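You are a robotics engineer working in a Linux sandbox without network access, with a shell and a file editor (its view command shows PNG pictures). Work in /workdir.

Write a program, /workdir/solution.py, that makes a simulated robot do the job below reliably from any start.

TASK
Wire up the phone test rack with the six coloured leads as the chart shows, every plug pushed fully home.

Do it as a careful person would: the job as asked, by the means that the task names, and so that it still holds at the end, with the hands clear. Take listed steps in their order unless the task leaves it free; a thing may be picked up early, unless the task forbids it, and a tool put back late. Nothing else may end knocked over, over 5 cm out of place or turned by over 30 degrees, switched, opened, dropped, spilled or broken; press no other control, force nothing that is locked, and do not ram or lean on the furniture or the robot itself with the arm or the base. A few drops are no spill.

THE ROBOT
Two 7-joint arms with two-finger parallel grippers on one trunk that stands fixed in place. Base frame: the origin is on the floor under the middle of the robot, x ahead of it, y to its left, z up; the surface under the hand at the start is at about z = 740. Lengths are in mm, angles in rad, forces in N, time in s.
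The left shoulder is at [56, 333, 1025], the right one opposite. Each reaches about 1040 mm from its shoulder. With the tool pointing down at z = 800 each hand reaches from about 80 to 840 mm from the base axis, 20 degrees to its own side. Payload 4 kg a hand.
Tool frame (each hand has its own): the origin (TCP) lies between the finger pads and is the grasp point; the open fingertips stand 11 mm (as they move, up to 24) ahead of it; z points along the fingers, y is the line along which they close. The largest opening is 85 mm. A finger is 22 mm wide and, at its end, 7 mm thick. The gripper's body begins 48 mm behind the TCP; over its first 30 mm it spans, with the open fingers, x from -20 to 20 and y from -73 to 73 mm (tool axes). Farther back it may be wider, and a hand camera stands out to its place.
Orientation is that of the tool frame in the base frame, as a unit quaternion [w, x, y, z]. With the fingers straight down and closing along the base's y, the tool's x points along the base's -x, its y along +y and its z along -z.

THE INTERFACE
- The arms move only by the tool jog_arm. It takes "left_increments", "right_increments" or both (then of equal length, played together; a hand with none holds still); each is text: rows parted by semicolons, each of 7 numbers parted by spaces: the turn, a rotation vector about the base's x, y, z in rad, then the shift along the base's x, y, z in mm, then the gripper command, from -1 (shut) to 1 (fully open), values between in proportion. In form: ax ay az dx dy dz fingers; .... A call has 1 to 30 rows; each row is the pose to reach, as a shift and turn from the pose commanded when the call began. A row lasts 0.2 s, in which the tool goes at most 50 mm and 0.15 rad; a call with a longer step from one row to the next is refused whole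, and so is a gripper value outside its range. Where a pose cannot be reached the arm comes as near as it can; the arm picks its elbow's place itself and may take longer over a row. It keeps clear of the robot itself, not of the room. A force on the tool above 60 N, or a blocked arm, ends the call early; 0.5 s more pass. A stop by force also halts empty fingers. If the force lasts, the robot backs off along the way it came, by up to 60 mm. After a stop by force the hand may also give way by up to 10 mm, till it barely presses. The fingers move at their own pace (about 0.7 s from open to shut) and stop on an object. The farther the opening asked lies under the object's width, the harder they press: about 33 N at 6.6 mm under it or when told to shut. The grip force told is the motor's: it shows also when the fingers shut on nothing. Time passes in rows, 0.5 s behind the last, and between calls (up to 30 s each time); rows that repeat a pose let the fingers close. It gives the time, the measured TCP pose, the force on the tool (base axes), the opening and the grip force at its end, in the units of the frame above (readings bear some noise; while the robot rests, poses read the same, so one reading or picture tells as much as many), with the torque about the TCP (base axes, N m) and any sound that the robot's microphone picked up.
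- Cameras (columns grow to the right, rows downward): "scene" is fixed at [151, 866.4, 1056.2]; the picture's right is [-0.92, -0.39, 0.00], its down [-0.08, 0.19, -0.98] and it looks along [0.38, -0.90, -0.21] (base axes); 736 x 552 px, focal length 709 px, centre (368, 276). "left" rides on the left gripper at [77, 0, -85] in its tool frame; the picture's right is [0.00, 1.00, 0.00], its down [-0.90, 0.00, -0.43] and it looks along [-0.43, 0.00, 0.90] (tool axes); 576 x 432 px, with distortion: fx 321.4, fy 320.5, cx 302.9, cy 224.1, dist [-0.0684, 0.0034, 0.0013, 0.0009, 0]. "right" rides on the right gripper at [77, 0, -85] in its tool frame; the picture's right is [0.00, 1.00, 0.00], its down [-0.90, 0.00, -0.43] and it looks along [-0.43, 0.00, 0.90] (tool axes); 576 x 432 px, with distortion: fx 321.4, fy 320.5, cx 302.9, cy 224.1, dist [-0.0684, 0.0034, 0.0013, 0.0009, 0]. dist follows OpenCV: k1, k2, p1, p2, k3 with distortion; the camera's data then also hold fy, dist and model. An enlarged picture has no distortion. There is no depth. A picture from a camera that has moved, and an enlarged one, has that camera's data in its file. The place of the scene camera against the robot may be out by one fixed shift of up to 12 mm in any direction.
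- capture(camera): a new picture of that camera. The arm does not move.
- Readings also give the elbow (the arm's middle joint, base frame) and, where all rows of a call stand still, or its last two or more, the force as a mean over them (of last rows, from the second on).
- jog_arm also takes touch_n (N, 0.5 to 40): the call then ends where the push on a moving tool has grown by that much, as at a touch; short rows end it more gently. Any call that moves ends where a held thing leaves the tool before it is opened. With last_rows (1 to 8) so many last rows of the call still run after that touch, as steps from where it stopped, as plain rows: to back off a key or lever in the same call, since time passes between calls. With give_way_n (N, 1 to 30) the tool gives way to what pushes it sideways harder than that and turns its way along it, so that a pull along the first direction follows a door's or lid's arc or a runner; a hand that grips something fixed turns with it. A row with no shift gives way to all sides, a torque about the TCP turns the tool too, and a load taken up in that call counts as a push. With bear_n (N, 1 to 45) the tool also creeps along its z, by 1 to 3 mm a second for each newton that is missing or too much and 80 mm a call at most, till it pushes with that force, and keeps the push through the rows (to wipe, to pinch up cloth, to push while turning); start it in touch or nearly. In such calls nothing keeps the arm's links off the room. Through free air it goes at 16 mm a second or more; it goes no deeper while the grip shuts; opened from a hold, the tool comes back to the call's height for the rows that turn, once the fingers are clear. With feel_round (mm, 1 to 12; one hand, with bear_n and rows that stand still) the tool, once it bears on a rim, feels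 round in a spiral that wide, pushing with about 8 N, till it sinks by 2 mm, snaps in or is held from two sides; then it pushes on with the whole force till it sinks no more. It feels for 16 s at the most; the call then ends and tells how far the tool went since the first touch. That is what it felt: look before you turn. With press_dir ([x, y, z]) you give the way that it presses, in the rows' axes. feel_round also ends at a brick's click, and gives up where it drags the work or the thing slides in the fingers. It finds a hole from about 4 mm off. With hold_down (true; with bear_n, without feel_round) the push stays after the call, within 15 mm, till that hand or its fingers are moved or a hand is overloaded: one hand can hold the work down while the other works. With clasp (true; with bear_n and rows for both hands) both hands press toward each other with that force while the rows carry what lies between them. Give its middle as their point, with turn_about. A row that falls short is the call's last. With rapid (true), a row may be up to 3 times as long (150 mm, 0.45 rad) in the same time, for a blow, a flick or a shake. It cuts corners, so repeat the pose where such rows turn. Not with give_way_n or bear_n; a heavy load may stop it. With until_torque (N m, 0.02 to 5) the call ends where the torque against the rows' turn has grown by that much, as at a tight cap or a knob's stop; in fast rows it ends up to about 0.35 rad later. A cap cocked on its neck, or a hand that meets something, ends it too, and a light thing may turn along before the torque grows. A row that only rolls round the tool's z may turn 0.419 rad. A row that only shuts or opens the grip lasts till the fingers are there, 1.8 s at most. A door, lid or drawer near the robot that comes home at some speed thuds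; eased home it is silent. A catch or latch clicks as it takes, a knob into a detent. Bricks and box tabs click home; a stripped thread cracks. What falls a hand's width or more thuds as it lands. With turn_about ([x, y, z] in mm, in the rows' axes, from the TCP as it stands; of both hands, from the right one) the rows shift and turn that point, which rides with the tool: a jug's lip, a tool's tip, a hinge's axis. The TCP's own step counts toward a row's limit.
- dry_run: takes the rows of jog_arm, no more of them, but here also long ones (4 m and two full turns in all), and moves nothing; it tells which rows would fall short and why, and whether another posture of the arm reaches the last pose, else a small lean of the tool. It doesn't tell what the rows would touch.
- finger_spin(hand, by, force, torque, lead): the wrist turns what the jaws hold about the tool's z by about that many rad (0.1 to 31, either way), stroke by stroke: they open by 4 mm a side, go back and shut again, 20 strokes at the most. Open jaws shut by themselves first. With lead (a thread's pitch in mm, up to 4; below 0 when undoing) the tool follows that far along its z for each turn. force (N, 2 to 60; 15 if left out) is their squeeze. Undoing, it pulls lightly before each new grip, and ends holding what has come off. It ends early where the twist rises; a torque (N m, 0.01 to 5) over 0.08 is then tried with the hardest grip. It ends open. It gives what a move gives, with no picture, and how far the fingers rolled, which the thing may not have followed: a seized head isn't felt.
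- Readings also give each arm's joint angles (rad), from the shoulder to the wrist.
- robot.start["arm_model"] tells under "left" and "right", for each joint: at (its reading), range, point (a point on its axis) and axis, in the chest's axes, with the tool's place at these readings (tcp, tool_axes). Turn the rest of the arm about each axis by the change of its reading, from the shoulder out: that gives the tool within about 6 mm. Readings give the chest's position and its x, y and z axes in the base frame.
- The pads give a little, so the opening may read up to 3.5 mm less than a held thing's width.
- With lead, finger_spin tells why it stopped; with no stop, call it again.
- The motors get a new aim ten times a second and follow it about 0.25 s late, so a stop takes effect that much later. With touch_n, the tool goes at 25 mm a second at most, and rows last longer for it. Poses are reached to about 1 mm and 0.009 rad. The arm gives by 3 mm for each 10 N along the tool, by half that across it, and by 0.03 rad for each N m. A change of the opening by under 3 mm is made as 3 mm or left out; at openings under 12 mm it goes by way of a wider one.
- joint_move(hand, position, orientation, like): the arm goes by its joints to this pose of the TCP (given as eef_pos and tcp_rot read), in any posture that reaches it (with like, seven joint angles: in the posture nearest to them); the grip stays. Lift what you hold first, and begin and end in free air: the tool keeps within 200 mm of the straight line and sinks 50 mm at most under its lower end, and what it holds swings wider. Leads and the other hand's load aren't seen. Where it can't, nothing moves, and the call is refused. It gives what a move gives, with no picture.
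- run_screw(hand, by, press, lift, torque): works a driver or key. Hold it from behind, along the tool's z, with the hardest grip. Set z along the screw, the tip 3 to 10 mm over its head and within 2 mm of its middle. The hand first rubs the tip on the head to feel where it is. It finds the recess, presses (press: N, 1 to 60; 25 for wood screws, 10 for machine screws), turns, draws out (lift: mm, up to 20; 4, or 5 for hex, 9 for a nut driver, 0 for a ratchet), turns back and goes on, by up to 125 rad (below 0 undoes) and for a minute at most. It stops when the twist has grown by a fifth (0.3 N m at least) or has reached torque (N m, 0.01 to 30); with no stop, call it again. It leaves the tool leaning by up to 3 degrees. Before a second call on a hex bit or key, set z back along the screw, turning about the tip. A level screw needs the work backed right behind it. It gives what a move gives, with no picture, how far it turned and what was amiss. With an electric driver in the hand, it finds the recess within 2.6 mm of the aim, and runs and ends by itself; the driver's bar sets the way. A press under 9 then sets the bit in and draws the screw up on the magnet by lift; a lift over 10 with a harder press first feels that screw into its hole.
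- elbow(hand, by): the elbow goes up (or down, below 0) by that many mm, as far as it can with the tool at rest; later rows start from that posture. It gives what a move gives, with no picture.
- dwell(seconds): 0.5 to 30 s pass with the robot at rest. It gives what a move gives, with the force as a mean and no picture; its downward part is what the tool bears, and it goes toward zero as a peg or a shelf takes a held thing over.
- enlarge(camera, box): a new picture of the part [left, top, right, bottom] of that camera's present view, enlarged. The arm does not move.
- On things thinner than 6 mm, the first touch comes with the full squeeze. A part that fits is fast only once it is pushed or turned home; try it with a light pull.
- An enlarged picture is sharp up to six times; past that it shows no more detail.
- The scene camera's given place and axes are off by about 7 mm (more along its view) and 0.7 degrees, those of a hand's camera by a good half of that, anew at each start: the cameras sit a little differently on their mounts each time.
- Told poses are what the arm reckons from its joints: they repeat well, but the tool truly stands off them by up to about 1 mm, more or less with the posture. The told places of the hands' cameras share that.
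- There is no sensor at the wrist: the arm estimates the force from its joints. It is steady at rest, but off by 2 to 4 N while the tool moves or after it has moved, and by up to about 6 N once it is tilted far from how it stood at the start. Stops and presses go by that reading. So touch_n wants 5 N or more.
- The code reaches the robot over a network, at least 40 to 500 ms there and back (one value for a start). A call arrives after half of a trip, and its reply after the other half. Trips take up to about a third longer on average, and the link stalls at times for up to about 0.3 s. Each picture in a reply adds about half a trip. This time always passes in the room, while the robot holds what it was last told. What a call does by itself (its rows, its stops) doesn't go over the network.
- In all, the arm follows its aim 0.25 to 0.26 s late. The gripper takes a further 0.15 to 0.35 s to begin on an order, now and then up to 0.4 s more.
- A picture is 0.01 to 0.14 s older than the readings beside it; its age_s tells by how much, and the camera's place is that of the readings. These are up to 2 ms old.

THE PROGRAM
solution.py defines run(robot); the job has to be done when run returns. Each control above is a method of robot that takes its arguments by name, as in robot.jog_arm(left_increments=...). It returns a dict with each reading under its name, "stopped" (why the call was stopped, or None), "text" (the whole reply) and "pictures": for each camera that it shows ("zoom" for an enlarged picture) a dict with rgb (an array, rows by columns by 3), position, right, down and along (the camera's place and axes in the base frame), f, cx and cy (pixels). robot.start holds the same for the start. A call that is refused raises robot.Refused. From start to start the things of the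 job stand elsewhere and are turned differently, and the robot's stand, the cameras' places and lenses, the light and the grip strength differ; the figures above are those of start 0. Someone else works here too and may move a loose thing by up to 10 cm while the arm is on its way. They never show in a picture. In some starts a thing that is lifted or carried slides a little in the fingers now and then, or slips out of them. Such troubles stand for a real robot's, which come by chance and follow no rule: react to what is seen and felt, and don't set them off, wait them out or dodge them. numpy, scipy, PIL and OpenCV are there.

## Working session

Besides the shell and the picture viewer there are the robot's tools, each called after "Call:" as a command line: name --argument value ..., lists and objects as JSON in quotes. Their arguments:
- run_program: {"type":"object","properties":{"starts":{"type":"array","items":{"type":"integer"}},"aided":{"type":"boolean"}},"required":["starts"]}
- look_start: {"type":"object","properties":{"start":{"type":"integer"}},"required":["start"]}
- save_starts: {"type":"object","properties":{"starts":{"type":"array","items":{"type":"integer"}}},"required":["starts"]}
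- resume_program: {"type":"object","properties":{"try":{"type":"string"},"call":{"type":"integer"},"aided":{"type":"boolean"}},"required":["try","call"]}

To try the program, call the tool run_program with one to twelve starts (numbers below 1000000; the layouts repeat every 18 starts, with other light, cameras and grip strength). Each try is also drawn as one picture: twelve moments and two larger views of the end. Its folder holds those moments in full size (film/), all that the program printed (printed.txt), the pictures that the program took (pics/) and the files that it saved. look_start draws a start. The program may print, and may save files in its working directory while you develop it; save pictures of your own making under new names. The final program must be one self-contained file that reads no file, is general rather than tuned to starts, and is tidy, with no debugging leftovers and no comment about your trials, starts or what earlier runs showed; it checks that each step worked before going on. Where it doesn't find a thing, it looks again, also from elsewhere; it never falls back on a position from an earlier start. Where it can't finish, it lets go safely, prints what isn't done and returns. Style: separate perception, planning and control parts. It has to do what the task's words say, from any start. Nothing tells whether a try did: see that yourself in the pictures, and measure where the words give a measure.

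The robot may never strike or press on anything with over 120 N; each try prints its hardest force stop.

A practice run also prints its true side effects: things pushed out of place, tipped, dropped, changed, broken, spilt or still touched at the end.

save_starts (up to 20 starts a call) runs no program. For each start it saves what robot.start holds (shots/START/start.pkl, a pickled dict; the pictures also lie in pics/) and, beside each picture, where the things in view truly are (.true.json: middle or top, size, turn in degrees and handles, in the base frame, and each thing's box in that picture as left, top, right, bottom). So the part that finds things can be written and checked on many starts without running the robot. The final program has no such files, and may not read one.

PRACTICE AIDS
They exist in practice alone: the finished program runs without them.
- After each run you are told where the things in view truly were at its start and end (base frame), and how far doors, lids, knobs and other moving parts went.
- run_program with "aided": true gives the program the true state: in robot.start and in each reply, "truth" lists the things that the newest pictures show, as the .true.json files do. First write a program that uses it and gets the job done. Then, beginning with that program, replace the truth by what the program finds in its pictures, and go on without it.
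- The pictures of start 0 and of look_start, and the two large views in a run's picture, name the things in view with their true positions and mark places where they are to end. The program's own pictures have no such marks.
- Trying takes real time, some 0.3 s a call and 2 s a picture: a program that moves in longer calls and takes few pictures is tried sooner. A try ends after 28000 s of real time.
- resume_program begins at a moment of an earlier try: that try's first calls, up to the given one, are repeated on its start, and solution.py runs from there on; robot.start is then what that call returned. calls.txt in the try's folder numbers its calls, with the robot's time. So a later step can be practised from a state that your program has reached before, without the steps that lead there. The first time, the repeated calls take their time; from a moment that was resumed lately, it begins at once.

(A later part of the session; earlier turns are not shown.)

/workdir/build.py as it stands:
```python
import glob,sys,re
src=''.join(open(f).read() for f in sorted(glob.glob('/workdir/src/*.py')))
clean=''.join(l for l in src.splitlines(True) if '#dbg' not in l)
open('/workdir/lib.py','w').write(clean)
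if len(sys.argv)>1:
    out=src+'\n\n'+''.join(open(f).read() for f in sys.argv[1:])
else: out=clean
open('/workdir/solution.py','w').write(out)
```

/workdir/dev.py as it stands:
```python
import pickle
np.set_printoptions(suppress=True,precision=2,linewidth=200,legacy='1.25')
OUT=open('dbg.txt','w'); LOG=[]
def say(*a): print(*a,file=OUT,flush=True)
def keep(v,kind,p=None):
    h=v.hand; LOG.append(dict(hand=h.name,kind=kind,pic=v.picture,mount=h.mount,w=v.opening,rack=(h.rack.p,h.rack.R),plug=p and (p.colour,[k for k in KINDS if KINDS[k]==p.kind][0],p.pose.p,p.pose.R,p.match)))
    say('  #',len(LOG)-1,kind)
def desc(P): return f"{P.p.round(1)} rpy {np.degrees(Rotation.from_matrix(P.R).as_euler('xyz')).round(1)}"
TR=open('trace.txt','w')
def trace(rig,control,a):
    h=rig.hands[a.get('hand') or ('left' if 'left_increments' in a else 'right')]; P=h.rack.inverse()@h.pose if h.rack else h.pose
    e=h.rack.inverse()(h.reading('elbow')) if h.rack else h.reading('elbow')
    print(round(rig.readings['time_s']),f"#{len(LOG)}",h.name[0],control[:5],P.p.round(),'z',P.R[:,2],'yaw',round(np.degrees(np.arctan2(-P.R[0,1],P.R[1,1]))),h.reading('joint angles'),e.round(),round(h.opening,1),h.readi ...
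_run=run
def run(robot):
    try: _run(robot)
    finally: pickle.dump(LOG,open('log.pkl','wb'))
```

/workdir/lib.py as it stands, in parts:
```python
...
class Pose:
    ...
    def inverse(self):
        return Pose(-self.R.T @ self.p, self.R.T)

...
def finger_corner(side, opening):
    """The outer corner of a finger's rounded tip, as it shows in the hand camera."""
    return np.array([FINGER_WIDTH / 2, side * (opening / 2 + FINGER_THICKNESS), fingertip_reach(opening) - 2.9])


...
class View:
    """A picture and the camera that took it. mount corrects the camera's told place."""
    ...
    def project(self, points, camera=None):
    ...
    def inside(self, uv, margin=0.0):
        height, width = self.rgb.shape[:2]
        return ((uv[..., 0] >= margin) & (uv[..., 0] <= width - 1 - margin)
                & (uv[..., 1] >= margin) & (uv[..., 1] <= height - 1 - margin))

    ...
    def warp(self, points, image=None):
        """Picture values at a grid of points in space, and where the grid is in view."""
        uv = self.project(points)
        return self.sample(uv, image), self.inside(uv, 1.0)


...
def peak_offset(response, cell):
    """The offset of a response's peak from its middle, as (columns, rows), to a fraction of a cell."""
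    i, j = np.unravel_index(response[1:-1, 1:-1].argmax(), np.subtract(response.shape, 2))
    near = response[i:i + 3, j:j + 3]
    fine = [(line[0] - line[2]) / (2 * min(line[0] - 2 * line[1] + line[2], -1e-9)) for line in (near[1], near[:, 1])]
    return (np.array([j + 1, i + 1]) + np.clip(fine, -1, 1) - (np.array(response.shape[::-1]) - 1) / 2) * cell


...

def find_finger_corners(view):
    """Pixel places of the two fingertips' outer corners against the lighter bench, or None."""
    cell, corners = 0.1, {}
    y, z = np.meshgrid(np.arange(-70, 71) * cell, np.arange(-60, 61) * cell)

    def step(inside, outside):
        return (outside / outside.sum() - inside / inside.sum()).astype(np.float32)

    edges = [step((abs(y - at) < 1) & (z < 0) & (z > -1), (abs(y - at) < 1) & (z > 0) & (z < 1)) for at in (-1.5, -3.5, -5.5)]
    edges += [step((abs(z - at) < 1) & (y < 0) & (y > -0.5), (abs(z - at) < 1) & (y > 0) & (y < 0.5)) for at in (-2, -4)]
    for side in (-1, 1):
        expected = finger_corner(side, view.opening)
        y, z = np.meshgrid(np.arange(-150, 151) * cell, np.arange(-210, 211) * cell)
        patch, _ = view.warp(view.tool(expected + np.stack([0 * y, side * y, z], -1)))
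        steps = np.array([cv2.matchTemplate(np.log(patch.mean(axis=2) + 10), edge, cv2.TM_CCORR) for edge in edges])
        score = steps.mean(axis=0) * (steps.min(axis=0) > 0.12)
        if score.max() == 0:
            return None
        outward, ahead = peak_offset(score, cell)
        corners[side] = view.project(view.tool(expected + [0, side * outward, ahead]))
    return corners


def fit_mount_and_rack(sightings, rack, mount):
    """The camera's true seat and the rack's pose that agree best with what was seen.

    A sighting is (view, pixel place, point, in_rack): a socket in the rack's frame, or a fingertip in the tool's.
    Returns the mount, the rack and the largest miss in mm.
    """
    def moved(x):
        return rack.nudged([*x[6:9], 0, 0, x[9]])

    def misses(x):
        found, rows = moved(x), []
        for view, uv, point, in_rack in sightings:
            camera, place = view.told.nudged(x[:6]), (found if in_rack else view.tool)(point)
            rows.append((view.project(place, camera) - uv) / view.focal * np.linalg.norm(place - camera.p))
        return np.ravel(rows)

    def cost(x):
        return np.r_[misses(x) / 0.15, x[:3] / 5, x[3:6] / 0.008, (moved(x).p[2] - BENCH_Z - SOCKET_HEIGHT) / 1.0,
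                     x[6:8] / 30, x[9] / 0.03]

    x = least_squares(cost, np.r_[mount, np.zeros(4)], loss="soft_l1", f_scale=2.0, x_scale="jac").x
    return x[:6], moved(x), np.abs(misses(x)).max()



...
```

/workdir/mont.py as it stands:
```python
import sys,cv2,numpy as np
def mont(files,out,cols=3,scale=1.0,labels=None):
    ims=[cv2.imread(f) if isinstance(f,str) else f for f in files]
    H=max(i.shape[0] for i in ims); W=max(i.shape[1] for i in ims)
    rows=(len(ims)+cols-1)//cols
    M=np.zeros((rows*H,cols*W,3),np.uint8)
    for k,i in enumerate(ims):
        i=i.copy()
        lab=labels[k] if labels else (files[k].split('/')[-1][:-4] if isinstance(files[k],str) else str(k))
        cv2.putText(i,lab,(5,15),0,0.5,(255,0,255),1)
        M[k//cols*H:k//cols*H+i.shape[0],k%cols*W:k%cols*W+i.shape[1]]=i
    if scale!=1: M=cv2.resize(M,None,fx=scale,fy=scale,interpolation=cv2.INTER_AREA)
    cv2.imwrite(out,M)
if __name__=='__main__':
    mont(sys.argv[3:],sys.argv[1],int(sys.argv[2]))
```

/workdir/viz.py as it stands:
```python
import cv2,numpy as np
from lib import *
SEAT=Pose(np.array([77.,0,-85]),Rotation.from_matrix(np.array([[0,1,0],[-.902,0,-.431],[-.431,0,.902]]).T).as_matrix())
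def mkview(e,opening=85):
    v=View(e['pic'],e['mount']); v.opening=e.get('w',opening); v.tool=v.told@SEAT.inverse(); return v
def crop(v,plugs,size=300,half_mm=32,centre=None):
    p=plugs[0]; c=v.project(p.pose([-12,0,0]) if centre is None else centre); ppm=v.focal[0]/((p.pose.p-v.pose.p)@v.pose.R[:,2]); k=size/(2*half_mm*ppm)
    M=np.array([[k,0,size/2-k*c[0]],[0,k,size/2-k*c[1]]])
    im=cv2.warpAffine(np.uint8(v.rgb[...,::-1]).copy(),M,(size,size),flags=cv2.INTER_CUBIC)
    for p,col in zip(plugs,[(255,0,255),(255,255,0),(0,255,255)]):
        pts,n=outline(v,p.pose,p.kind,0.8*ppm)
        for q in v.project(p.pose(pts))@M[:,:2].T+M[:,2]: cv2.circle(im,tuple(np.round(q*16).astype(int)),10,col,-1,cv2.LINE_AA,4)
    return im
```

```bash
cd /workdir && grep calibrated runs/0{15,19,20}_*/dbg.txt; head -20 runs/020_start121/trace.txt | cut -c1-200; ls runs/020_start121/pics | head -20; cat pick.py show.py
```

```text
runs/015_start108/dbg.txt:left calibrated 11 0.23 [573.89  87.03 784.47] [ 1.41 -4.47 -3.8 ]
runs/015_start108/dbg.txt:right calibrated 11 0.3 [574.09  86.37 785.13] [-0.8   1.14  4.59]
runs/015_start109/dbg.txt:left calibrated 11 0.31 [623.93 -63.44 785.24] [ 0.79  1.73 -4.48]
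runs/015_start109/dbg.txt:right calibrated 12 0.12 [622.52 -62.   785.32] [-1.83 -1.71 -5.48]
runs/015_start110/dbg.txt:left calibrated 11 0.04 [473.78 -13.4  784.38] [ 3.56 -4.89 -0.96]
runs/015_start110/dbg.txt:right calibrated 12 0.17 [473.43 -12.69 784.92] [ 3.33  2.7  -4.31]
runs/015_start111/dbg.txt:left calibrated 11 0.14 [474.12 -62.91 784.79] [ 0.81  1.46 -4.24]
runs/015_start111/dbg.txt:right calibrated 11 0.2 [473.71 -63.16 784.87] [-2.57  2.7   2.97]
runs/015_start112/dbg.txt:left calibrated 11 0.17 [574.72 -62.87 784.6 ] [-0.69  4.95  3.32]
runs/015_start112/dbg.txt:right calibrated 11 0.12 [574.97 -63.32 784.27] [-4.35  2.7   3.09]
runs/015_start113/dbg.txt:left calibrated 11 0.29 [ 623.52 -113.    784.08] [ 0.67 -4.21  1.94]
runs/015_start113/dbg.txt:right calibrated 12 0.12 [ 622.65 -111.7   785.21] [-1.46  2.15  1.41]
runs/019_start114/dbg.txt:left calibrated 8 0.1 [574.74 -12.39 784.93] [-2.18 -1.8   6.3 ]
runs/019_start114/dbg.txt:right calibrated 10 0.09 [573.55 -12.2  784.87] [ 4.62  6.21 -0.27]
runs/019_start115/dbg.txt:left calibrated 11 0.12 [573.82  36.48 784.83] [3.61 2.9  6.48]
runs/019_start115/dbg.txt:right calibrated 11 0.13 [574.36  37.19 785.5 ] [-2.22 -1.37 -0.56]
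runs/019_start116/dbg.txt:left calibrated 11 0.23 [574.16  37.08 784.67] [ 2.05 -2.54  0.19]
runs/019_start116/dbg.txt:right calibrated 11 0.32 [573.23  37.01 784.95] [4.71 1.58 2.89]
runs/019_start117/dbg.txt:left calibrated 9 0.15 [624.11 -63.68 785.17] [-1.45 -1.37  8.09]
runs/019_start117/dbg.txt:right calibrated 10 0.06 [623.54 -62.22 785.98] [-1.48  2.3  -0.1 ]
runs/019_start118/dbg.txt:left calibrated 11 0.54 [572.94 -62.25 783.72] [-0.4  -1.51 -0.99]
runs/019_start118/dbg.txt:right calibrated 12 0.13 [573.43 -63.05 784.7 ] [-6.12  1.82 -3.45]
runs/019_start119/dbg.txt:left calibrated 11 0.27 [573.85 -12.98 784.67] [ 1.96  1.16 -0.07]
runs/019_start119/dbg.txt:right calibrated 11 0.55 [573.27 -13.48 785.22] [-0.    0.12 -0.07]
runs/020_start120/dbg.txt:left calibrated 11 0.06 [574.41 -63.24 785.15] [-2.29  1.19 -0.5 ]
runs/020_start120/dbg.txt:right calibrated 11 0.14 [573.53 -62.2  785.08] [-0.12 -4.14 -2.91]
runs/020_start121/dbg.txt:left calibrated 9 0.3 [ 625.64 -106.67  784.69] [ 0.    1.94 -3.59]
runs/020_start121/dbg.txt:right calibrated 12 0.09 [ 623.9  -112.98  785.16] [-2.45  0.88  0.02]
runs/020_start122/dbg.txt:left calibrated 11 0.13 [674.08 -13.18 784.49] [-0.78  3.78 -5.64]
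runs/020_start122/dbg.txt:right calibrated 11 0.16 [673.19 -13.33 784.97] [ 1.56 -2.21  2.21]
runs/020_start123/dbg.txt:left calibrated 10 0.19 [573.06 -63.55 784.4 ] [-2.26  2.48 -6.49]
runs/020_start123/dbg.txt:right calibrated 12 0.28 [572.52 -63.11 785.08] [-1.23 -0.73  6.11]
runs/020_start124/dbg.txt:left calibrated 11 0.09 [523.92  36.65 784.3 ] [-3.84 -1.85  1.81]
runs/020_start124/dbg.txt:right calibrated 12 0.48 [522.78  37.3  783.76] [  3.42  -3.09 -10.58]
runs/020_start125/dbg.txt:left calibrated 11 0.26 [624.16  37.77 784.39] [ 2.99 -1.78 -3.17]
runs/020_start125/dbg.txt:right calibrated 11 0.09 [623.6   37.31 785.38] [ 2.96 -0.48  0.9 ]
8 #0 l joint [-109.  386.  230.] z [ 0.65 -0.01 -0.76] yaw -1 [-0.19  0.03 -0.39  2.21  0.58  0.26  2.42] [-549.  452.  660.] 85.3 [1. 1. 1.] 
18 #0 l joint [-109.  386.  230.] z [ 0.64 -0.01 -0.76] yaw -1 [-0.22  0.04 -0.42  2.21 -2.54 -0.26 -0.73] [-548.  452.  660.] 85.3 [-0. -1. -0.] 
20 #0 l jog_a [ -0. 345. 170.] z [ 0. -0. -1.] yaw 0 [-0.11  0.74 -0.54  1.16 -2.78 -1.33 -0.42] [-278.  476.  552.] 85.3 [ 0. -1. -0.] 
25 #0 r joint [-119. -174.  230.] z [ 0.65 -0.01 -0.76] yaw -1 [-0.38  0.04 -0.58  2.2   0.63  0.26  2.38] [-560. -227.  660.] 85.3 [ 2. -0. -2.] 
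35 #0 r joint [-119. -174.  230.] z [ 0.64 -0.01 -0.76] yaw -1 [-0.28  0.04 -0.48  2.2  -2.54 -0.26 -0.73] [-560. -225.  660.] 85.3 [ 3.  0. -0.] 
37 #0 r jog_a [   0. -320.  169.] z [ 0.  0. -1.] yaw 0 [-0.43  0.79 -0.59  1.1  -2.73 -1.36 -0.08] [-307. -351.  540.] 85.3 [-1.  0.  1.] 
40 #0 l jog_a [-85.  44. 110.] z [ 0.29 -0.   -0.96] yaw 0 [ 0.58  0.76 -0.39  1.34 -2.53 -0.96 -1.19] [-317.  288.  547.] 50.5 [-0. -2. -2.] 
42 #0 l jog_a [-85.  45.  20.] z [ 0.29  0.   -0.96] yaw 0 [ 0.61  0.87 -0.33  1.43 -2.45 -0.78 -1.29] [-294.  260.  511.] 50.5 [ 0. -0. -2.] 
43 #0 l jog_a [-85.  62.  20.] z [ 0.3  -0.   -0.96] yaw 0 [ 0.58  0.85 -0.33  1.49 -2.43 -0.73 -1.3 ] [-295.  271.  520.] 50.5 [ 0. -0.  0.] 
44 #0 l jog_a [-110.   20.   20.] z [ 0.29  0.   -0.96] yaw 0 [ 0.68  0.88 -0.33  1.42 -2.45 -0.8  -1.36] [-306.  243.  510.] 50.5 [0. 0. 1.] 
46 #0 l jog_a [-140.   45.   20.] z [ 0.3  -0.   -0.96] yaw 0 [ 0.7   0.8  -0.28  1.58 -2.44 -0.71 -1.42] [-326.  251.  534.] 50.5 [ 0.  0. -1.] 
48 #0 l jog_a [-85.   5.  19.] z [ 0.29  0.   -0.96] yaw 0 [ 0.67  0.93 -0.32  1.3  -2.48 -0.85 -1.29] [-295.  235.  493.] 50.5 [ 0.  0. -2.] 
50 #0 l jog_a [-171.   75.   20.] z [ 0.29  0.   -0.96] yaw 0 [ 0.7   0.73 -0.27  1.74 -2.4  -0.63 -1.5 ] [-344.  264.  554.] 50.5 [ 0.  1. -1.] 
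51 #0 l jog_a [-200.   44.   21.] z [ 0.3   0.   -0.95] yaw 0 [ 0.8   0.74 -0.26  1.71 -2.4  -0.67 -1.58] [-360.  241.  551.] 50.5 [-1.  1. -2.] 
53 #0 l jog_a [-110.   45.  109.] z [ 0.29 -0.   -0.96] yaw 0 [ 0.6   0.72 -0.39  1.42 -2.52 -0.94 -1.24] [-330.  289.  557.] 85.3 [ 0.  0. -2.] 
55 #0 l jog_a [-45.  45.  65.] z [ 0.29 -0.01 -0.96] yaw 0 [ 0.55  0.87 -0.36  1.28 -2.52 -0.9  -1.12] [-290.  275.  514.] 85.3 [ 1. -1. -1.] 
58 #0 l jog_a [-45. 300.  65.] z [ 0.3   0.   -0.96] yaw 0 [ 0.04  0.63 -0.4   1.78 -2.49 -0.56 -0.86] [-319.  431.  580.] 85.3 [ 0. -0.  1.] 
60 #0 l jog_a [-85.  68. 142.] z [-0.12 -0.   -0.99] yaw 0 [ 0.4   0.96 -0.62  0.85 -2.74 -1.53 -0.85] [-248.  307.  484.] 85.3 [ 2.  1. -0.] 
64 #1 l jog_a [-61. 270. 136.] z [-0.24 -0.   -0.97] yaw 0 [ 0.    0.9  -0.67  1.05 -2.75 -1.55 -0.57] [-239.  443.  504.] 85.3 [ 1.  0. -2.] 
67 #2 l jog_a [  0. 344. 170.] z [-0.  0. -1.] yaw 0 [-0.14  0.79 -0.65  1.12 -2.69 -1.37 -0.45] [-274.  483.  540.] 85.3 [-1.  0. -1.] 
000_left.json
000_left.png
000_right.json
000_right.png
000_scene.json
000_scene.png
014_zoom.json
014_zoom.png
016_zoom.json
016_zoom.png
018_zoom.json
018_zoom.png
021_zoom.json
021_zoom.png
023_zoom.json
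023_zoom.png
025_zoom.json
025_zoom.png
027_zoom.json
027_zoom.png
import pickle,sys
from viz import *
from mont import mont
ims=[];labs=[]
for a in sys.argv[1:]:
    d,idx=a.split(':'); log=pickle.load(open(f'runs/{d}/log.pkl','rb'))
    for i in map(int,idx.split(',')):
        e=log[i]; v=mkview(e)
        if e.get('plug'):
            c,k,p,R,m=e['plug']; ims.append(crop(v,[Plug(c,KINDS[k],Pose(p,R))],400,34)); labs.append(f"{d[-3:]} {i} {e['kind']} {m:.2f}")
        else: ims.append(cv2.resize(np.uint8(v.rgb[...,::-1]),(533,400),interpolation=cv2.INTER_AREA)); labs.append(f"{d[-3:]} {i} {e['kind']}")
mont(ims,'v/a.png',3 if max(i.shape[1] for i in ims)>400 else 4,1,labs)
import pickle,sys
from viz import *
from mont import mont
d,kinds=sys.argv[1],sys.argv[2].split(','); sl=slice(*[int(x) if x else None for x in sys.argv[3].split(':')]) if len(sys.argv)>3 else slice(None)
log=pickle.load(open(f'runs/{d}/log.pkl','rb')); ims=[];labs=[]
for i,e in [(i,e) for i,e in enumerate(log) if e['kind'] in kinds][sl]:
    v=mkview(e)
    if e.get('plug'):
        c,k,p,R,m=e['plug']; ims.append(crop(v,[Plug(c,KINDS[k],Pose(p,R))],320,26)); labs.append(f"{i} {e['kind']} {m:.2f}")
    else: ims.append(cv2.resize(np.uint8(v.rgb[...,::-1]),(432,324),interpolation=cv2.INTER_AREA)); labs.append(f"{i} {e['kind']}")
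mont(ims,'v/a.png',4 if max(i.shape[1] for i in ims)>320 else 6,1,labs)
```

```bash
cd /workdir && cat mont.py viz.py; python - <<'E'
import cv2,glob
from mont import mont
fs=sorted(glob.glob('runs/020_start121/pics/*zoom.png'))[:7]+sorted(glob.glob('runs/019_start114/pics/*zoom.png'))[:5]
mont([cv2.resize(cv2.imread(f),(480,360),interpolation=cv2.INTER_AREA) for f in fs],'v/a.png',4,1,[f[-22:] for f in fs])
E
```

```text
import sys,cv2,numpy as np
def mont(files,out,cols=3,scale=1.0,labels=None):
    ims=[cv2.imread(f) if isinstance(f,str) else f for f in files]
    H=max(i.shape[0] for i in ims); W=max(i.shape[1] for i in ims)
    rows=(len(ims)+cols-1)//cols
    M=np.zeros((rows*H,cols*W,3),np.uint8)
    for k,i in enumerate(ims):
        i=i.copy()
        lab=labels[k] if labels else (files[k].split('/')[-1][:-4] if isinstance(files[k],str) else str(k))
        cv2.putText(i,lab,(5,15),0,0.5,(255,0,255),1)
        M[k//cols*H:k//cols*H+i.shape[0],k%cols*W:k%cols*W+i.shape[1]]=i
    if scale!=1: M=cv2.resize(M,None,fx=scale,fy=scale,interpolation=cv2.INTER_AREA)
    cv2.imwrite(out,M)
if __name__=='__main__':
    mont(sys.argv[3:],sys.argv[1],int(sys.argv[2]))
import cv2,numpy as np
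from lib import *
SEAT=Pose(np.array([77.,0,-85]),Rotation.from_matrix(np.array([[0,1,0],[-.902,0,-.431],[-.431,0,.902]]).T).as_matrix())
def mkview(e,opening=85):
    v=View(e['pic'],e['mount']); v.opening=e.get('w',opening); v.tool=v.told@SEAT.inverse(); return v
def crop(v,plugs,size=300,half_mm=32,centre=None):
    p=plugs[0]; c=v.project(p.pose([-12,0,0]) if centre is None else centre); ppm=v.focal[0]/((p.pose.p-v.pose.p)@v.pose.R[:,2]); k=size/(2*half_mm*ppm)
    M=np.array([[k,0,size/2-k*c[0]],[0,k,size/2-k*c[1]]])
    im=cv2.warpAffine(np.uint8(v.rgb[...,::-1]).copy(),M,(size,size),flags=cv2.INTER_CUBIC)
    for p,col in zip(plugs,[(255,0,255),(255,255,0),(0,255,255)]):
        pts,n=outline(v,p.pose,p.kind,0.8*ppm)
        for q in v.project(p.pose(pts))@M[:,:2].T+M[:,2]: cv2.circle(im,tuple(np.round(q*16).astype(int)),10,col,-1,cv2.LINE_AA,4)
    return im
```

View /workdir/v/a.png

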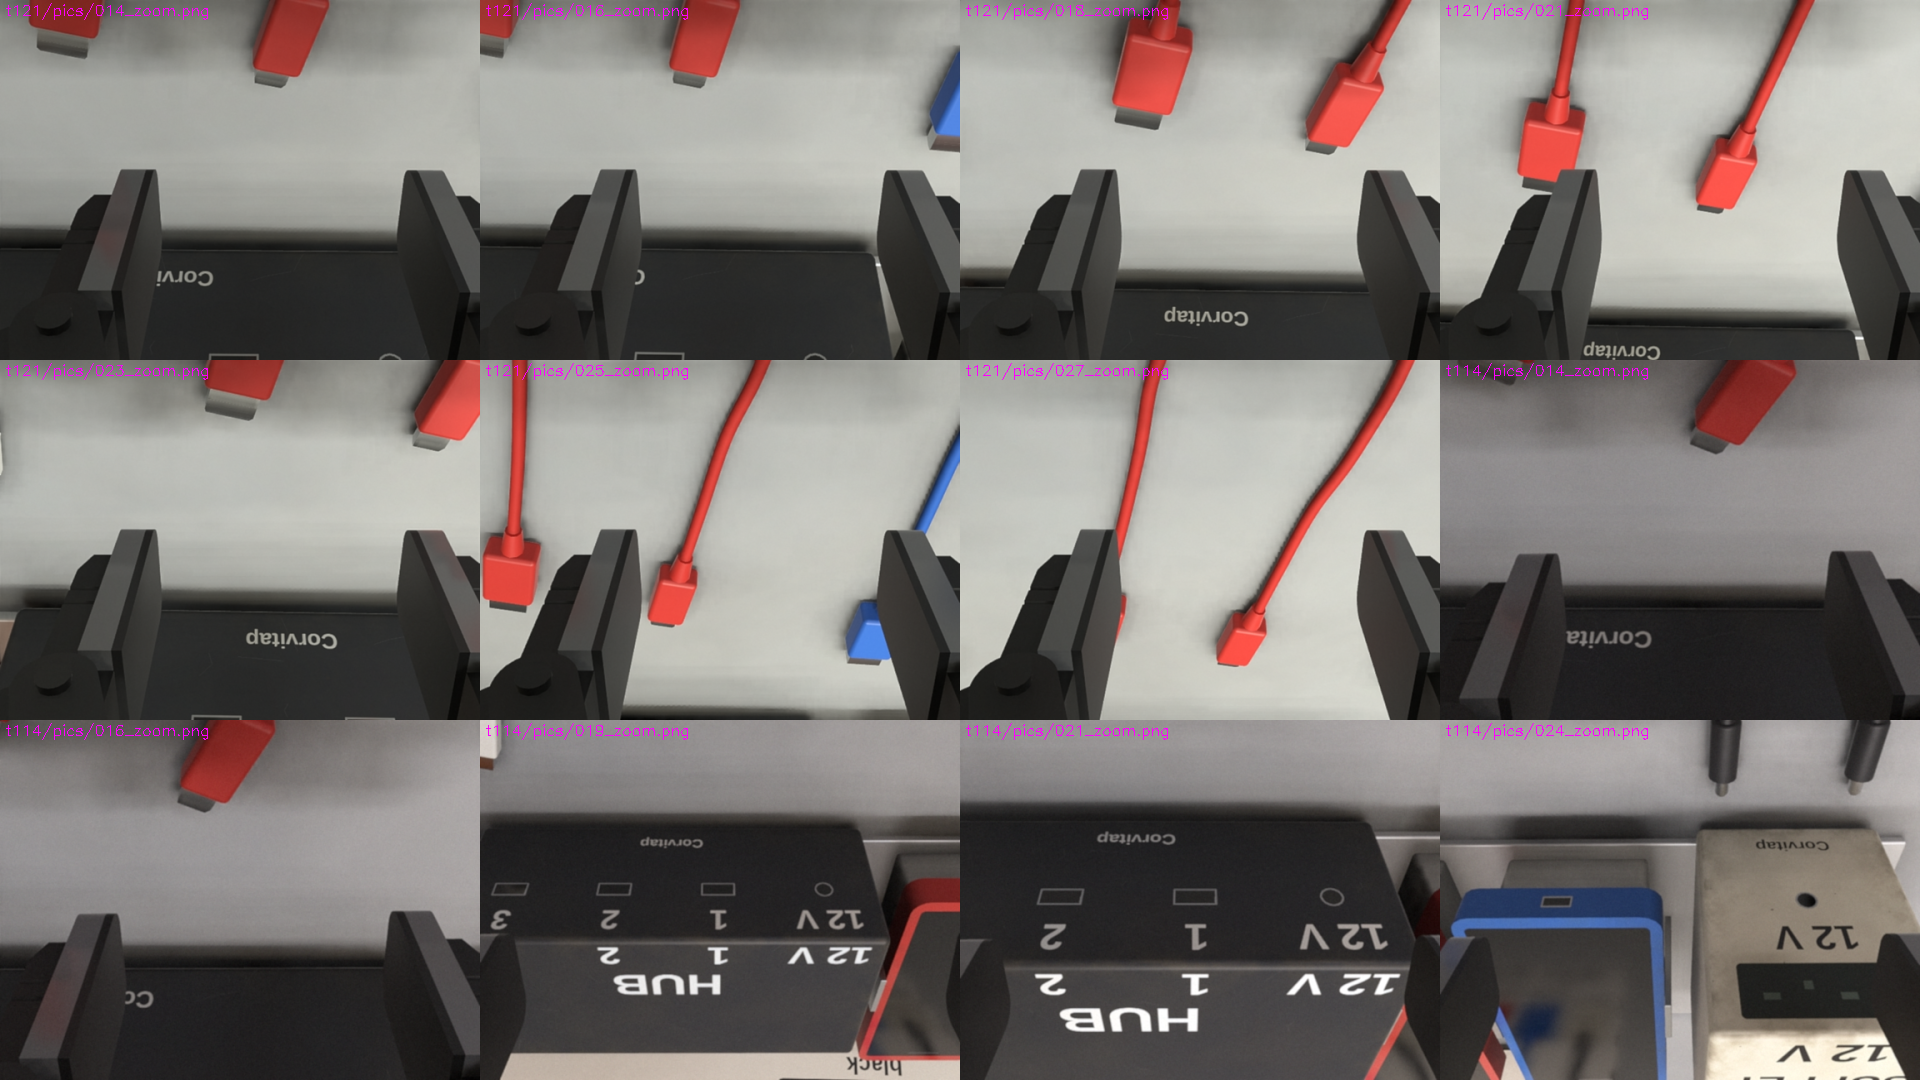

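```bash
cd /workdir && cat runs/020_start121/pics/014_zoom.json; python - <<'E'
import json,glob,cv2
from viz import *
import lib
def load(f,w=50.5):
    j=json.load(open(f[:-4]+'.json')); j['rgb']=cv2.imread(f)[...,::-1]
    return j
f='runs/020_start121/pics/014_zoom.png'
j=load(f); print({k:v for k,v in j.items() if k!='rgb'})
E
```

```text
{"position": [442.0, -60.7, 863.7], "right": [-0.017, 0.9999, 0.0068], "down": [0.7367, 0.0078, 0.6762], "along": [0.6761, 0.0165, -0.7367], "f": 765.4, "cx": 296.8, "cy": 113.7, "age_s": 0.03}{'position': [442.0, -60.7, 863.7], 'right': [-0.017, 0.9999, 0.0068], 'down': [0.7367, 0.0078, 0.6762], 'along': [0.6761, 0.0165, -0.7367], 'f': 765.4, 'cx': 296.8, 'cy': 113.7, 'age_s': 0.03}
```

```bash
cd /workdir && python - <<'E'
import re
s=open('src/d_rack.py').read()
a=s.index('def find_finger_corners'); b=s.index('def fit_mount_and_rack')
new='''def find_finger_corners(view):
    """Pixel places of the two fingertips' outer corners against the lighter bench, or None."""
    cell, scores = 0.1, {}
    y, z = np.meshgrid(np.arange(-70, 71) * cell, np.arange(-60, 61) * cell)

    def step(inside, outside):
        return (outside / outside.sum() - inside / inside.sum()).astype(np.float32)

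    edges = [step((abs(y - at) < 1) & (z < 0) & (z > -1), (abs(y - at) < 1) & (z > 0) & (z < 1)) for at in (-1.5, -3.5, -5.5)]
    edges += [step((abs(z - at) < 1) & (y < 0) & (y > -0.5), (abs(z - at) < 1) & (y > 0) & (y < 0.5)) for at in (-2, -4)]
    y, z = np.meshgrid(np.arange(-250, 251) * cell, np.arange(-330, 331) * cell)
    for side in (-1, 1):
        patch, _ = view.warp(view.tool(finger_corner(side, view.opening) + np.stack([0 * y, y, z], -1)))
        steps = np.array([cv2.matchTemplate(np.log(patch.mean(axis=2) + 10), edge[:, ::side].copy(), cv2.TM_CCORR) for edge in edges])
        scores[side] = steps.mean(axis=0) * (steps.min(axis=0) > 0.12)
    near = np.ones((61, 91), np.uint8)      # the camera's offset shifts both corners nearly alike
    paired = {side: scores[side] * cv2.dilate(scores[-side], near) for side in scores}
    if min(score.max() for score in paired.values()) == 0:
        return None
    return {side: view.project(view.tool(finger_corner(side, view.opening) + np.r_[0, peak_offset(paired[side], cell)]))
            for side in paired}


'''
open('src/d_rack.py','w').write(s[:a]+new+s[b:])
E
cp lib.py lib_old.py; python build.py dev.py; cat > t14.py <<'E'
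import json,glob,cv2,time
from viz import *
import lib_old
for d in sorted(glob.glob('runs/0[12][059]_start*')):
    if not (d[5:8] in('015','019','020')): continue
    fs=sorted(glob.glob(d+'/pics/*zoom.png'))
    out=[]
    for f in fs[:18]:
        j=json.load(open(f[:-4]+'.json'))
        if j['position'][2]>870 or j['position'][2]<855: continue
        j['rgb']=cv2.imread(f)[...,::-1]
        v=View(j); v.opening=50.3; v.tool=v.told@SEAT.inverse()
        t=time.time(); c=find_finger_corners(v); t=time.time()-t; o=lib_old.find_finger_corners(v)
        if c is None: out.append('None' if o is None else 'LOST'); continue
        sh=[np.round((c[s]-v.project(v.tool(finger_corner(s,50.3))))/6,1).tolist() for s in(-1,1)]
        out.append(str(sh).replace(' ','')+('NEW' if o is None else '' if max(np.abs(c[s]-o[s]).max() for s in c)<0.5 else 'DIFF'))
    print(d[5:],round(t,2),' '.join(out))
E
python t14.py
```

```text
015_start108 0.5 [[0.2,3.1],[-1.5,3.5]] [[0.2,3.1],[-1.5,3.5]] [[-0.3,0.5],[2.9,0.4]] [[-0.3,0.5],[2.9,0.5]] None
015_start109 0.42 [[2.0,-1.8],[-0.0,-1.7]] [[2.0,-1.8],[-0.0,-1.7]] [[3.7,1.6],[1.3,1.4]] [[3.7,1.6],[1.3,1.4]] None
015_start110 0.24 [[-1.7,4.6],[-1.9,5.2]] [[-1.7,4.6],[-2.0,5.1]] [[-1.8,-2.8],[-3.7,-3.0]] [[-1.8,-2.8],[-3.7,-3.0]]
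015_start111 0.45 [[1.2,-1.9],[-0.6,-1.9]] [[1.2,-1.9],[-0.5,-1.8]] [[2.6,-1.8],[5.0,-1.9]] [[2.6,-1.8],[4.9,-2.0]]
015_start112 0.28 [[4.6,-3.8],[1.4,-3.6]]DIFF None LOST [[3.1,-2.1],[4.4,-2.0]] [[3.1,-2.1],[4.4,-2.0]] None
015_start113 0.29 [[0.7,4.1],[2.4,4.3]] [[0.7,4.1],[2.4,4.4]] [[1.0,-1.5],[2.6,-2.0]] [[1.0,-1.5],[2.6,-1.9]]DIFF [[1.0,-1.5],[2.6,-1.9]] None
019_start114 0.23 [[1.2,3.7],[5.6,3.1]] [[1.2,3.7],[5.6,3.1]] [[-4.0,-4.6],[-3.5,-4.3]] [[-3.9,-4.6],[-3.5,-4.3]] None
019_start115 0.29 LOST None None [[3.6,1.0],[4.1,1.4]] [[3.6,1.0],[4.1,1.4]] None
019_start116 0.22 [[-1.3,3.1],[-0.7,2.4]] [[-1.3,3.1],[-0.7,2.7]] None [[-1.3,3.1],[-0.7,2.4]] [[-5.3,-0.6],[-3.2,-1.1]] [[-5.2,-0.6],[-3.1,-1.0]]
019_start117 0.25 [[-0.0,2.9],[5.0,2.6]] [[0.0,2.9],[5.1,2.6]] [[2.5,-3.4],[2.8,-3.0]] [[2.5,-3.4],[2.8,-3.0]] None
019_start118 0.25 [[1.4,1.8],[0.9,1.7]] None [[1.4,1.8],[0.8,1.2]] [[1.4,1.8],[1.8,1.6]] [[1.4,1.8],[0.9,1.6]] [[5.1,-1.2],[3.4,-1.3]] [[5.1,-1.2],[3.4,-1.3]]
019_start119 0.27 [[-2.7,0.3],[-2.4,1.0]] LOST [[-2.8,0.3],[-2.5,1.0]] [[-0.2,1.6],[0.3,1.9]] [[-0.1,1.6],[0.3,1.9]] None
020_start120 0.26 [[2.8,-0.4],[3.2,-0.8]] [[2.8,-0.4],[3.2,-0.8]] [[2.7,4.1],[1.5,3.9]] [[2.7,4.1],[1.5,3.9]] None
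020_start121 0.25 [[8.0,-0.8],[5.8,-0.6]] [[7.9,-0.8],[5.8,-0.6]] [[7.9,-0.8],[5.8,-0.6]] [[8.0,-0.8],[5.8,-0.6]] [[7.9,-0.8],[5.8,-0.6]] [[8.0,-0.8],[6.0,-0.3]] [[7.9,-0.8],[5.8,-0.6]] [[1.1,0.5],[1.8,0.1]] [[1.1,0.5],[1.8,0.1]]
020_start122 0.43 [[0.2,-2.9],[-2.5,-2.9]] [[0.2,-2.9],[-2.6,-2.9]] [[-3.7,4.2],[-1.9,4.2]] [[-3.7,4.2],[-1.9,4.2]] None
020_start123 0.22 [[4.6,-3.7],[1.3,-3.1]] [[4.6,-3.7],[1.3,-3.1]] [[-0.9,2.8],[3.1,2.5]] [[-0.9,2.8],[3.1,2.6]]DIFF [[-0.9,2.8],[3.1,2.6]] None
020_start124 0.41 [[4.6,0.9],[6.2,0.9]] [[4.6,0.9],[6.2,1.0]] LOST LOST None
020_start125 0.23 None [[-1.0,1.5],[-2.3,0.9]] LOST [[-1.0,1.5],[-2.3,1.0]] [[-2.4,1.0],[-1.4,0.9]] [[-2.4,1.0],[-1.4,0.9]]
```

```bash
cd /workdir && sed -i 's/near = np.ones((61, 91), np.uint8)     /near = np.ones((61, 181), np.uint8)    /' src/d_rack.py && python build.py dev.py && python t14.py | grep -E "LOST|DIFF|121"
```

```text
015_start113 0.22 [[0.7,4.1],[2.4,4.3]] [[0.7,4.1],[2.4,4.4]] [[1.0,-1.5],[2.6,-2.0]] [[1.0,-1.5],[2.6,-1.9]]DIFF [[1.0,-1.5],[2.6,-1.9]] None
019_start115 0.32 [[-7.2,-3.7],[-2.6,-3.5]]DIFF [[-7.1,-3.8],[-2.6,-3.5]]NEW [[-7.2,-3.8],[-2.6,-3.6]]NEW [[3.6,1.0],[4.1,1.4]] [[3.6,1.0],[4.1,1.4]] None
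020_start121 0.33 [[8.0,-0.8],[5.8,-0.6]] [[7.9,-0.8],[5.8,-0.6]] [[7.9,-0.8],[5.8,-0.6]] [[8.0,-0.8],[5.8,-0.6]] [[7.9,-0.8],[5.8,-0.6]] [[8.0,-0.8],[6.0,-0.3]] [[7.9,-0.8],[5.8,-0.6]] [[1.1,0.5],[1.8,0.1]] [[1.1,0.5],[1.8,0.1]]
020_start123 0.24 [[4.6,-3.7],[1.3,-3.1]] [[4.6,-3.7],[1.3,-3.1]] [[-0.9,2.8],[3.1,2.5]] [[-0.9,2.8],[3.1,2.6]]DIFF [[-0.9,2.8],[3.1,2.6]] None
020_start125 0.23 None [[-1.0,1.5],[-2.3,0.9]] LOST [[-1.0,1.5],[-2.3,1.0]] [[-2.4,1.0],[-1.4,0.9]] [[-2.4,1.0],[-1.4,0.9]]
```

```bash
cd /workdir && python pick.py 020_start124:1,36,37,38,41,43,44,47,49 && grep -n -B3 -A6 thud runs/020_start123/dbg.txt | cut -c1-220; grep -E " #(19|20) " runs/020_start123/trace.txt | cut -c1-220
```

```text
71-  # 18 near
72- near 1.0 [-0.9 -0.2  0. ] rpy [-0.   0.4 -0.1]
73- take 12.2 [0.11 0.   1.03] [ 0.4 -3.2 -0.4] [ 0.46  0.67 -0.07  2.1  -2.09 -0.25 -1.61] [-276.52 -156.79  569.82]
74:  ! thud stopped in row 5 (right hand): the held thing left the tool; the commanded pose is now the measured one
75-  # 19 survey
76-white hub 3 0.85 False [-66.8 -43.  -40.5] rpy [-0.1 -0.2 -5.4] 241.2 r
77-  Approach(lean=0.3, turned=False, offset=array([0., 0., 0.]), direct=True)
78-  # 20 near
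79- near 1.0 [-0.7 -0.3  0.2] rpy [0.1 0.1 0.2]
80- take 16.1 [ 0.57  0.35 -0.37] [ 0.3 -1.3 -1.2] [ 0.46  0.72 -0.21  1.98 -2.14 -0.4  -1.62] [-261.62 -148.89  557.12]
226 #19 r jog_a [-93. -93.  43.] z [ 0.29 -0.04 -0.96] yaw -5 [ 0.28  0.55 -0.31  2.05 -2.29 -0.46 -1.38] [-303. -212.  600.] 17.8 [ 2. -2. -0.] 
228 #19 r jog_a [-93. -93.  -7.] z [ 0.3  -0.02 -0.95] yaw -5 [ 0.42  0.65 -0.11  2.1  -2.11 -0.27 -1.57] [-280. -170.  576.] 17.8 [ 0. -3. -1.] 
229 #19 r jog_a [-92. -93.  -8.] z [ 0.29 -0.03 -0.96] yaw -5 [ 0.41  0.65 -0.13  2.09 -2.13 -0.29 -1.56] [-278. -171.  575.] 17.8 [ 1. -3. -2.] 
230 #19 r jog_a [-93. -93. -18.] z [ 0.29 -0.03 -0.96] yaw -5 [ 0.44  0.67 -0.08  2.1  -2.09 -0.25 -1.6 ] [-275. -160.  570.] 17.8 [ 1. -3.  0.] 
232 #19 r jog_a [-93. -93. -17.] z [ 0.3  -0.03 -0.95] yaw -5 [ 0.46  0.67 -0.07  2.1  -2.09 -0.25 -1.61] [-277. -157.  570.] 12.2 [ 0. -3. -0.] 
233 #19 r jog_a [-93. -92.  62.] z [ 0.3  -0.03 -0.95] yaw -5 [ 0.24  0.51 -0.37  2.03 -2.34 -0.51 -1.32] [-313. -224.  608.] 0.0 [ 1. -2. -2.] stopped in row 5 (right hand): the held thing left the tool; the commanded p
234 #19 r jog_a [ -57. -109.   64.] z [ 0.3  -0.   -0.95] yaw 0 [ 0.11  0.55 -0.43  1.97 -2.35 -0.51 -1.12] [-295. -249.  600.] 0.0 [-1. -2. -2.] 
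237 #19 r jog_a [ -57. -108.   24.] z [ 0.3   0.   -0.95] yaw 0 [ 0.19  0.62 -0.32  2.   -2.25 -0.39 -1.23] [-272. -227.  583.] 0.0 [-1. -1.  0.] 
238 #19 r jog_a [ -79. -107.   24.] z [ 0.3   0.   -0.95] yaw 0 [ 0.23  0.59 -0.28  2.07 -2.21 -0.35 -1.3 ] [-286. -219.  591.] 0.0 [ 1. -3. -2.] 
239 #19 r jog_a [ -79. -107.   63.] z [ 0.3   0.   -0.95] yaw 0 [ 0.13  0.52 -0.41  2.03 -2.34 -0.47 -1.17] [-308. -246.  606.] 0.0 [ 2. -2. -3.] 
241 #19 r jog_a [-24. -43. 135.] z [-0.25  0.   -0.97] yaw 0 [ 0.1   0.91 -0.67  1.03 -2.78 -1.55 -0.66] [-183. -240.  501.] 85.0 [ 0. -2. -2.] 
245 #20 r jog_a [-88. -41.  89.] z [ 0.29 -0.03 -0.96] yaw -5 [ 0.28  0.53 -0.46  1.89 -2.41 -0.68 -1.32] [-310. -214.  604.] 45.1 [ 0. -3. -0.] 
246 #20 r jog_a [-87. -41.  44.] z [ 0.3  -0.03 -0.95] yaw -5 [ 0.35  0.6  -0.37  1.95 -2.29 -0.55 -1.45] [-289. -191.  588.] 45.1 [ 0. -1.  0.] 
```

View /workdir/v/a.png

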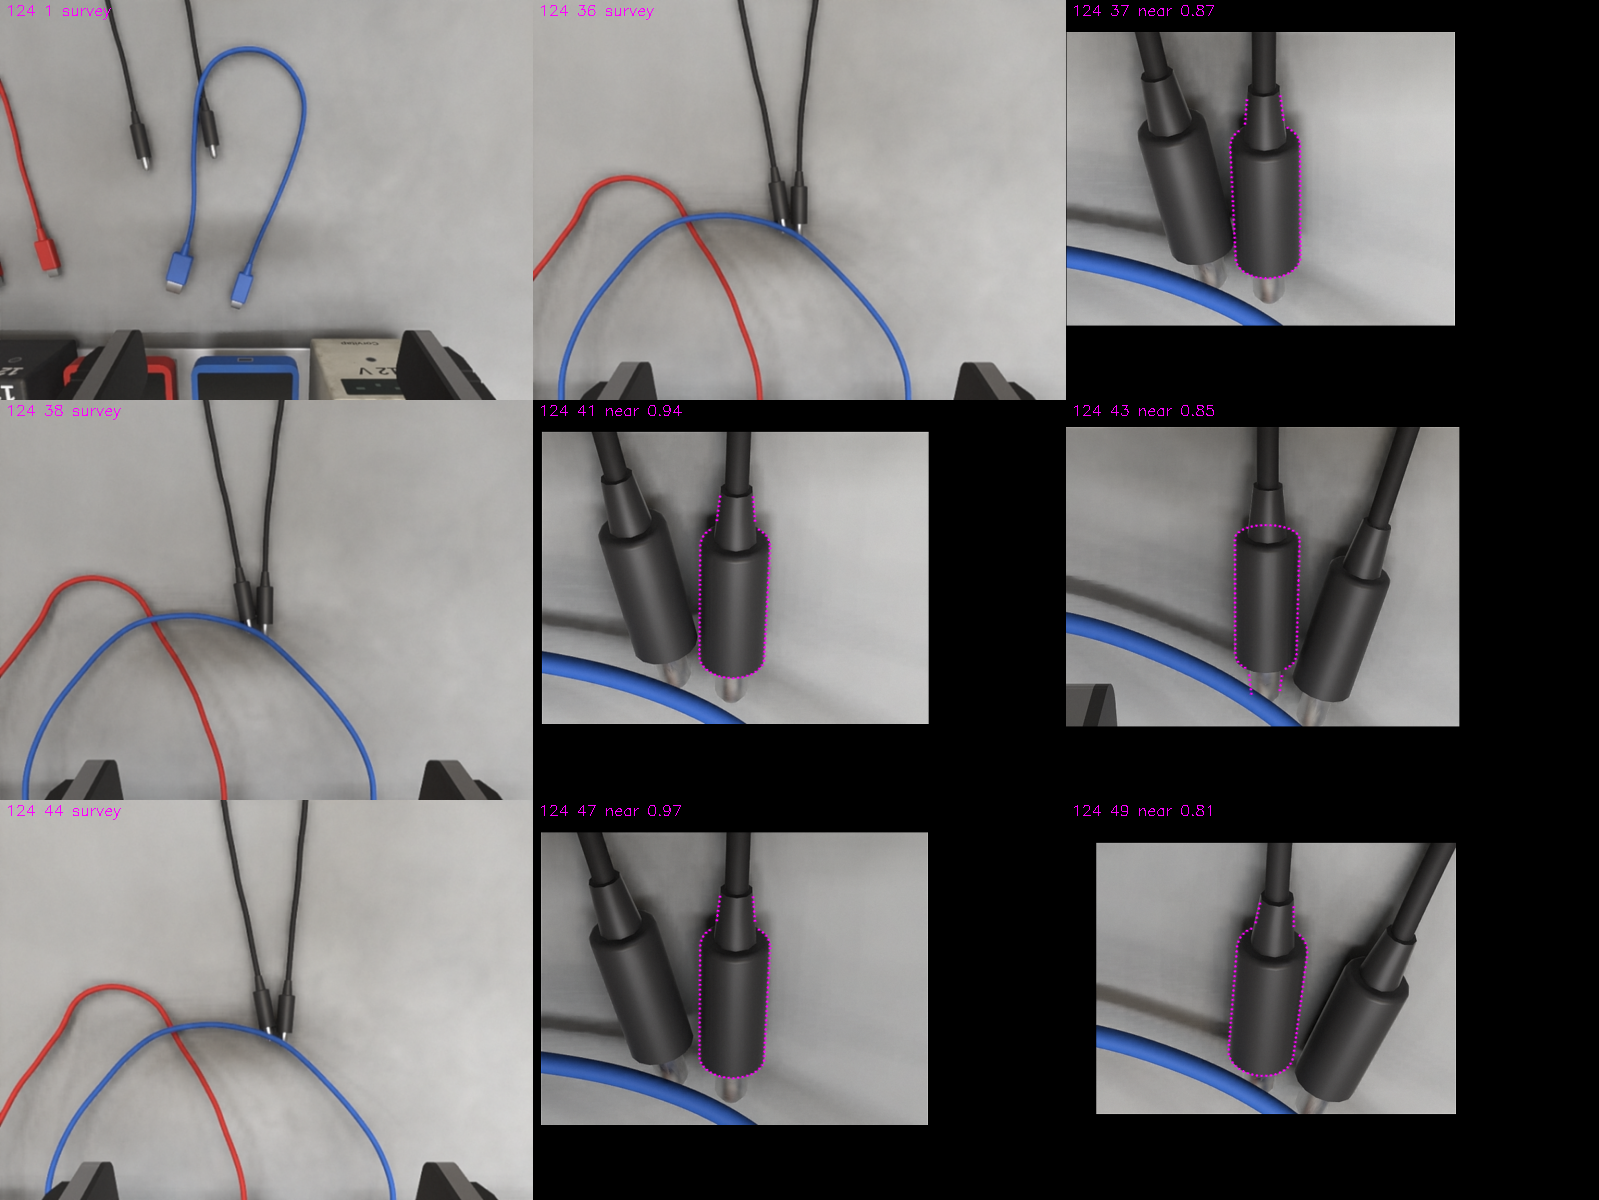

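```bash
cd /workdir && python - <<'E'
import glob,re,numpy as np
np.set_printoptions(suppress=True,precision=2,linewidth=200)
rows=[]
for f in sorted(glob.glob('runs/0[12][059]_start*/dbg.txt')):
    if f[5:8] not in('015','019','020') or '121' in f: continue
    cur=None; snaps={}; seats={}
    for l in open(f):
        m=re.match(r'^(black|blue|red|white|yellow|green) (.*?) [01]\.\d+ (True|False)',l)
        if m: cur=m[2]
        if l.startswith(' held'):
            v=[float(x) for x in re.findall(r'-?\d+\.\d*',l.split('socket')[0])]
            if max(abs(v[1]),abs(v[3]))>1.5 or max(map(abs,v[4:7]))>4: print(f[5:17],cur,v)
        if l.startswith('  push'):
            w=l.split()
            if w[1]=='3': snaps[cur]=(F,float(w[3]))
            F=float(w[1])
        m=re.match(r' seated (.*) (\S+) \[\s*(\S+)',l.split('rpy')[0])
        if m and float(m[2])>0.55: seats[m[1]]=float(m[3])
    for k in snaps:
        if k in seats: rows.append((k,*snaps[k],seats[k]))
for F in (12,17,21,25,29):
    r=np.array([x[1:] for x in rows if x[1]==F and 'audio' not in x[0] and 'speaker' not in x[0]])
    print(F,len(r),'gap',np.sort(r[:,2]))
E
grep -A12 "^blue blue phone" runs/019_start117/dbg.txt | cut -c1-170
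```

```text
015_start112 supply [0.81, 1.3, -0.1, -2.0, 0.1, 9.4, 0.3, 10.9]
12 21 gap [-1.3 -1.2 -1.1 -1.  -1.  -1.  -0.9 -0.7 -0.6 -0.5 -0.5 -0.3 -0.1  0.1  0.1  0.2  0.2  0.4  0.5  0.5  0.6]
17 69 gap [-1.7 -1.  -0.9 -0.8 -0.7 -0.6 -0.6 -0.6 -0.5 -0.5 -0.5 -0.4 -0.4 -0.4 -0.3 -0.3 -0.2 -0.2 -0.2 -0.2 -0.1 -0.1 -0.1 -0.1 -0.1 -0.   0.  -0.  -0.  -0.  -0.   0.   0.1  0.1  0.1  0.1  0.1  0.2  0.2
  0.2  0.2  0.2  0.2  0.2  0.2  0.2  0.3  0.3  0.3  0.3  0.3  0.3  0.4  0.4  0.4  0.4  0.4  0.4  0.5  0.5  0.5  0.5  0.5  0.5  0.6  0.6  0.7  0.7  0.8]
21 53 gap [-1.  -0.8 -0.8 -0.7 -0.5 -0.5 -0.5 -0.5 -0.4 -0.4 -0.4 -0.4 -0.3 -0.3 -0.3 -0.2 -0.2 -0.2 -0.2 -0.2 -0.2 -0.1 -0.1 -0.1 -0.1 -0.1  0.   0.   0.   0.1  0.1  0.1  0.2  0.2  0.2  0.2  0.3  0.3  0.3
  0.3  0.4  0.4  0.4  0.4  0.4  0.4  0.5  0.5  0.6  0.7  0.7  0.7  0.9]
25 17 gap [-0.7 -0.6 -0.6 -0.2 -0.2 -0.1 -0.1  0.1  0.1  0.2  0.2  0.2  0.3  0.5  0.5  0.6  0.6]
29 5 gap [-0.9 -0.3 -0.1  0.   0.6]
blue blue phone 0.99 False [-60.9 166.1 -40.9] rpy [ 0.  -0.  -1.6] 377.6 l
  Approach(lean=0.3, turned=False, offset=array([0., 0., 0.]), direct=True)
  # 34 near
 near 1.0 [ 0.   0.1 -0. ] rpy [-0.2  0.4 -0. ]
 take 12.5 [ 0.16 -0.77 -0.26] [1.8 0.7 0.7] [ 0.32  0.79 -0.32  1.84 -2.15 -0.45 -1.37] [-280.21  306.58  537.83]
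  # 35 held
 held 0.93 [ 0.3 -0.  -0. ] rpy [-0.3  0.5 -0.1] 12.5 socket [0.   0.48 0.03]
  before [-10.   -0.   -0.2] rpy [-0.2 -0.1 -0.2]
  touch [-5.3 -0.6 -0.2] rpy [-0.2  0.3 -0.3] 1.7
  ! snap None
  push 12 True -1.2 [-1.15 -0.09 -0.22] [0.2  0.38 0.02] [-8.6  1.4  3.2]
  push 3 True -1.1 [-1.06 -0.14 -0.29] [0.09 0.15 0.  ] [-3.   0.8  0.9]
  # 36 survey
```

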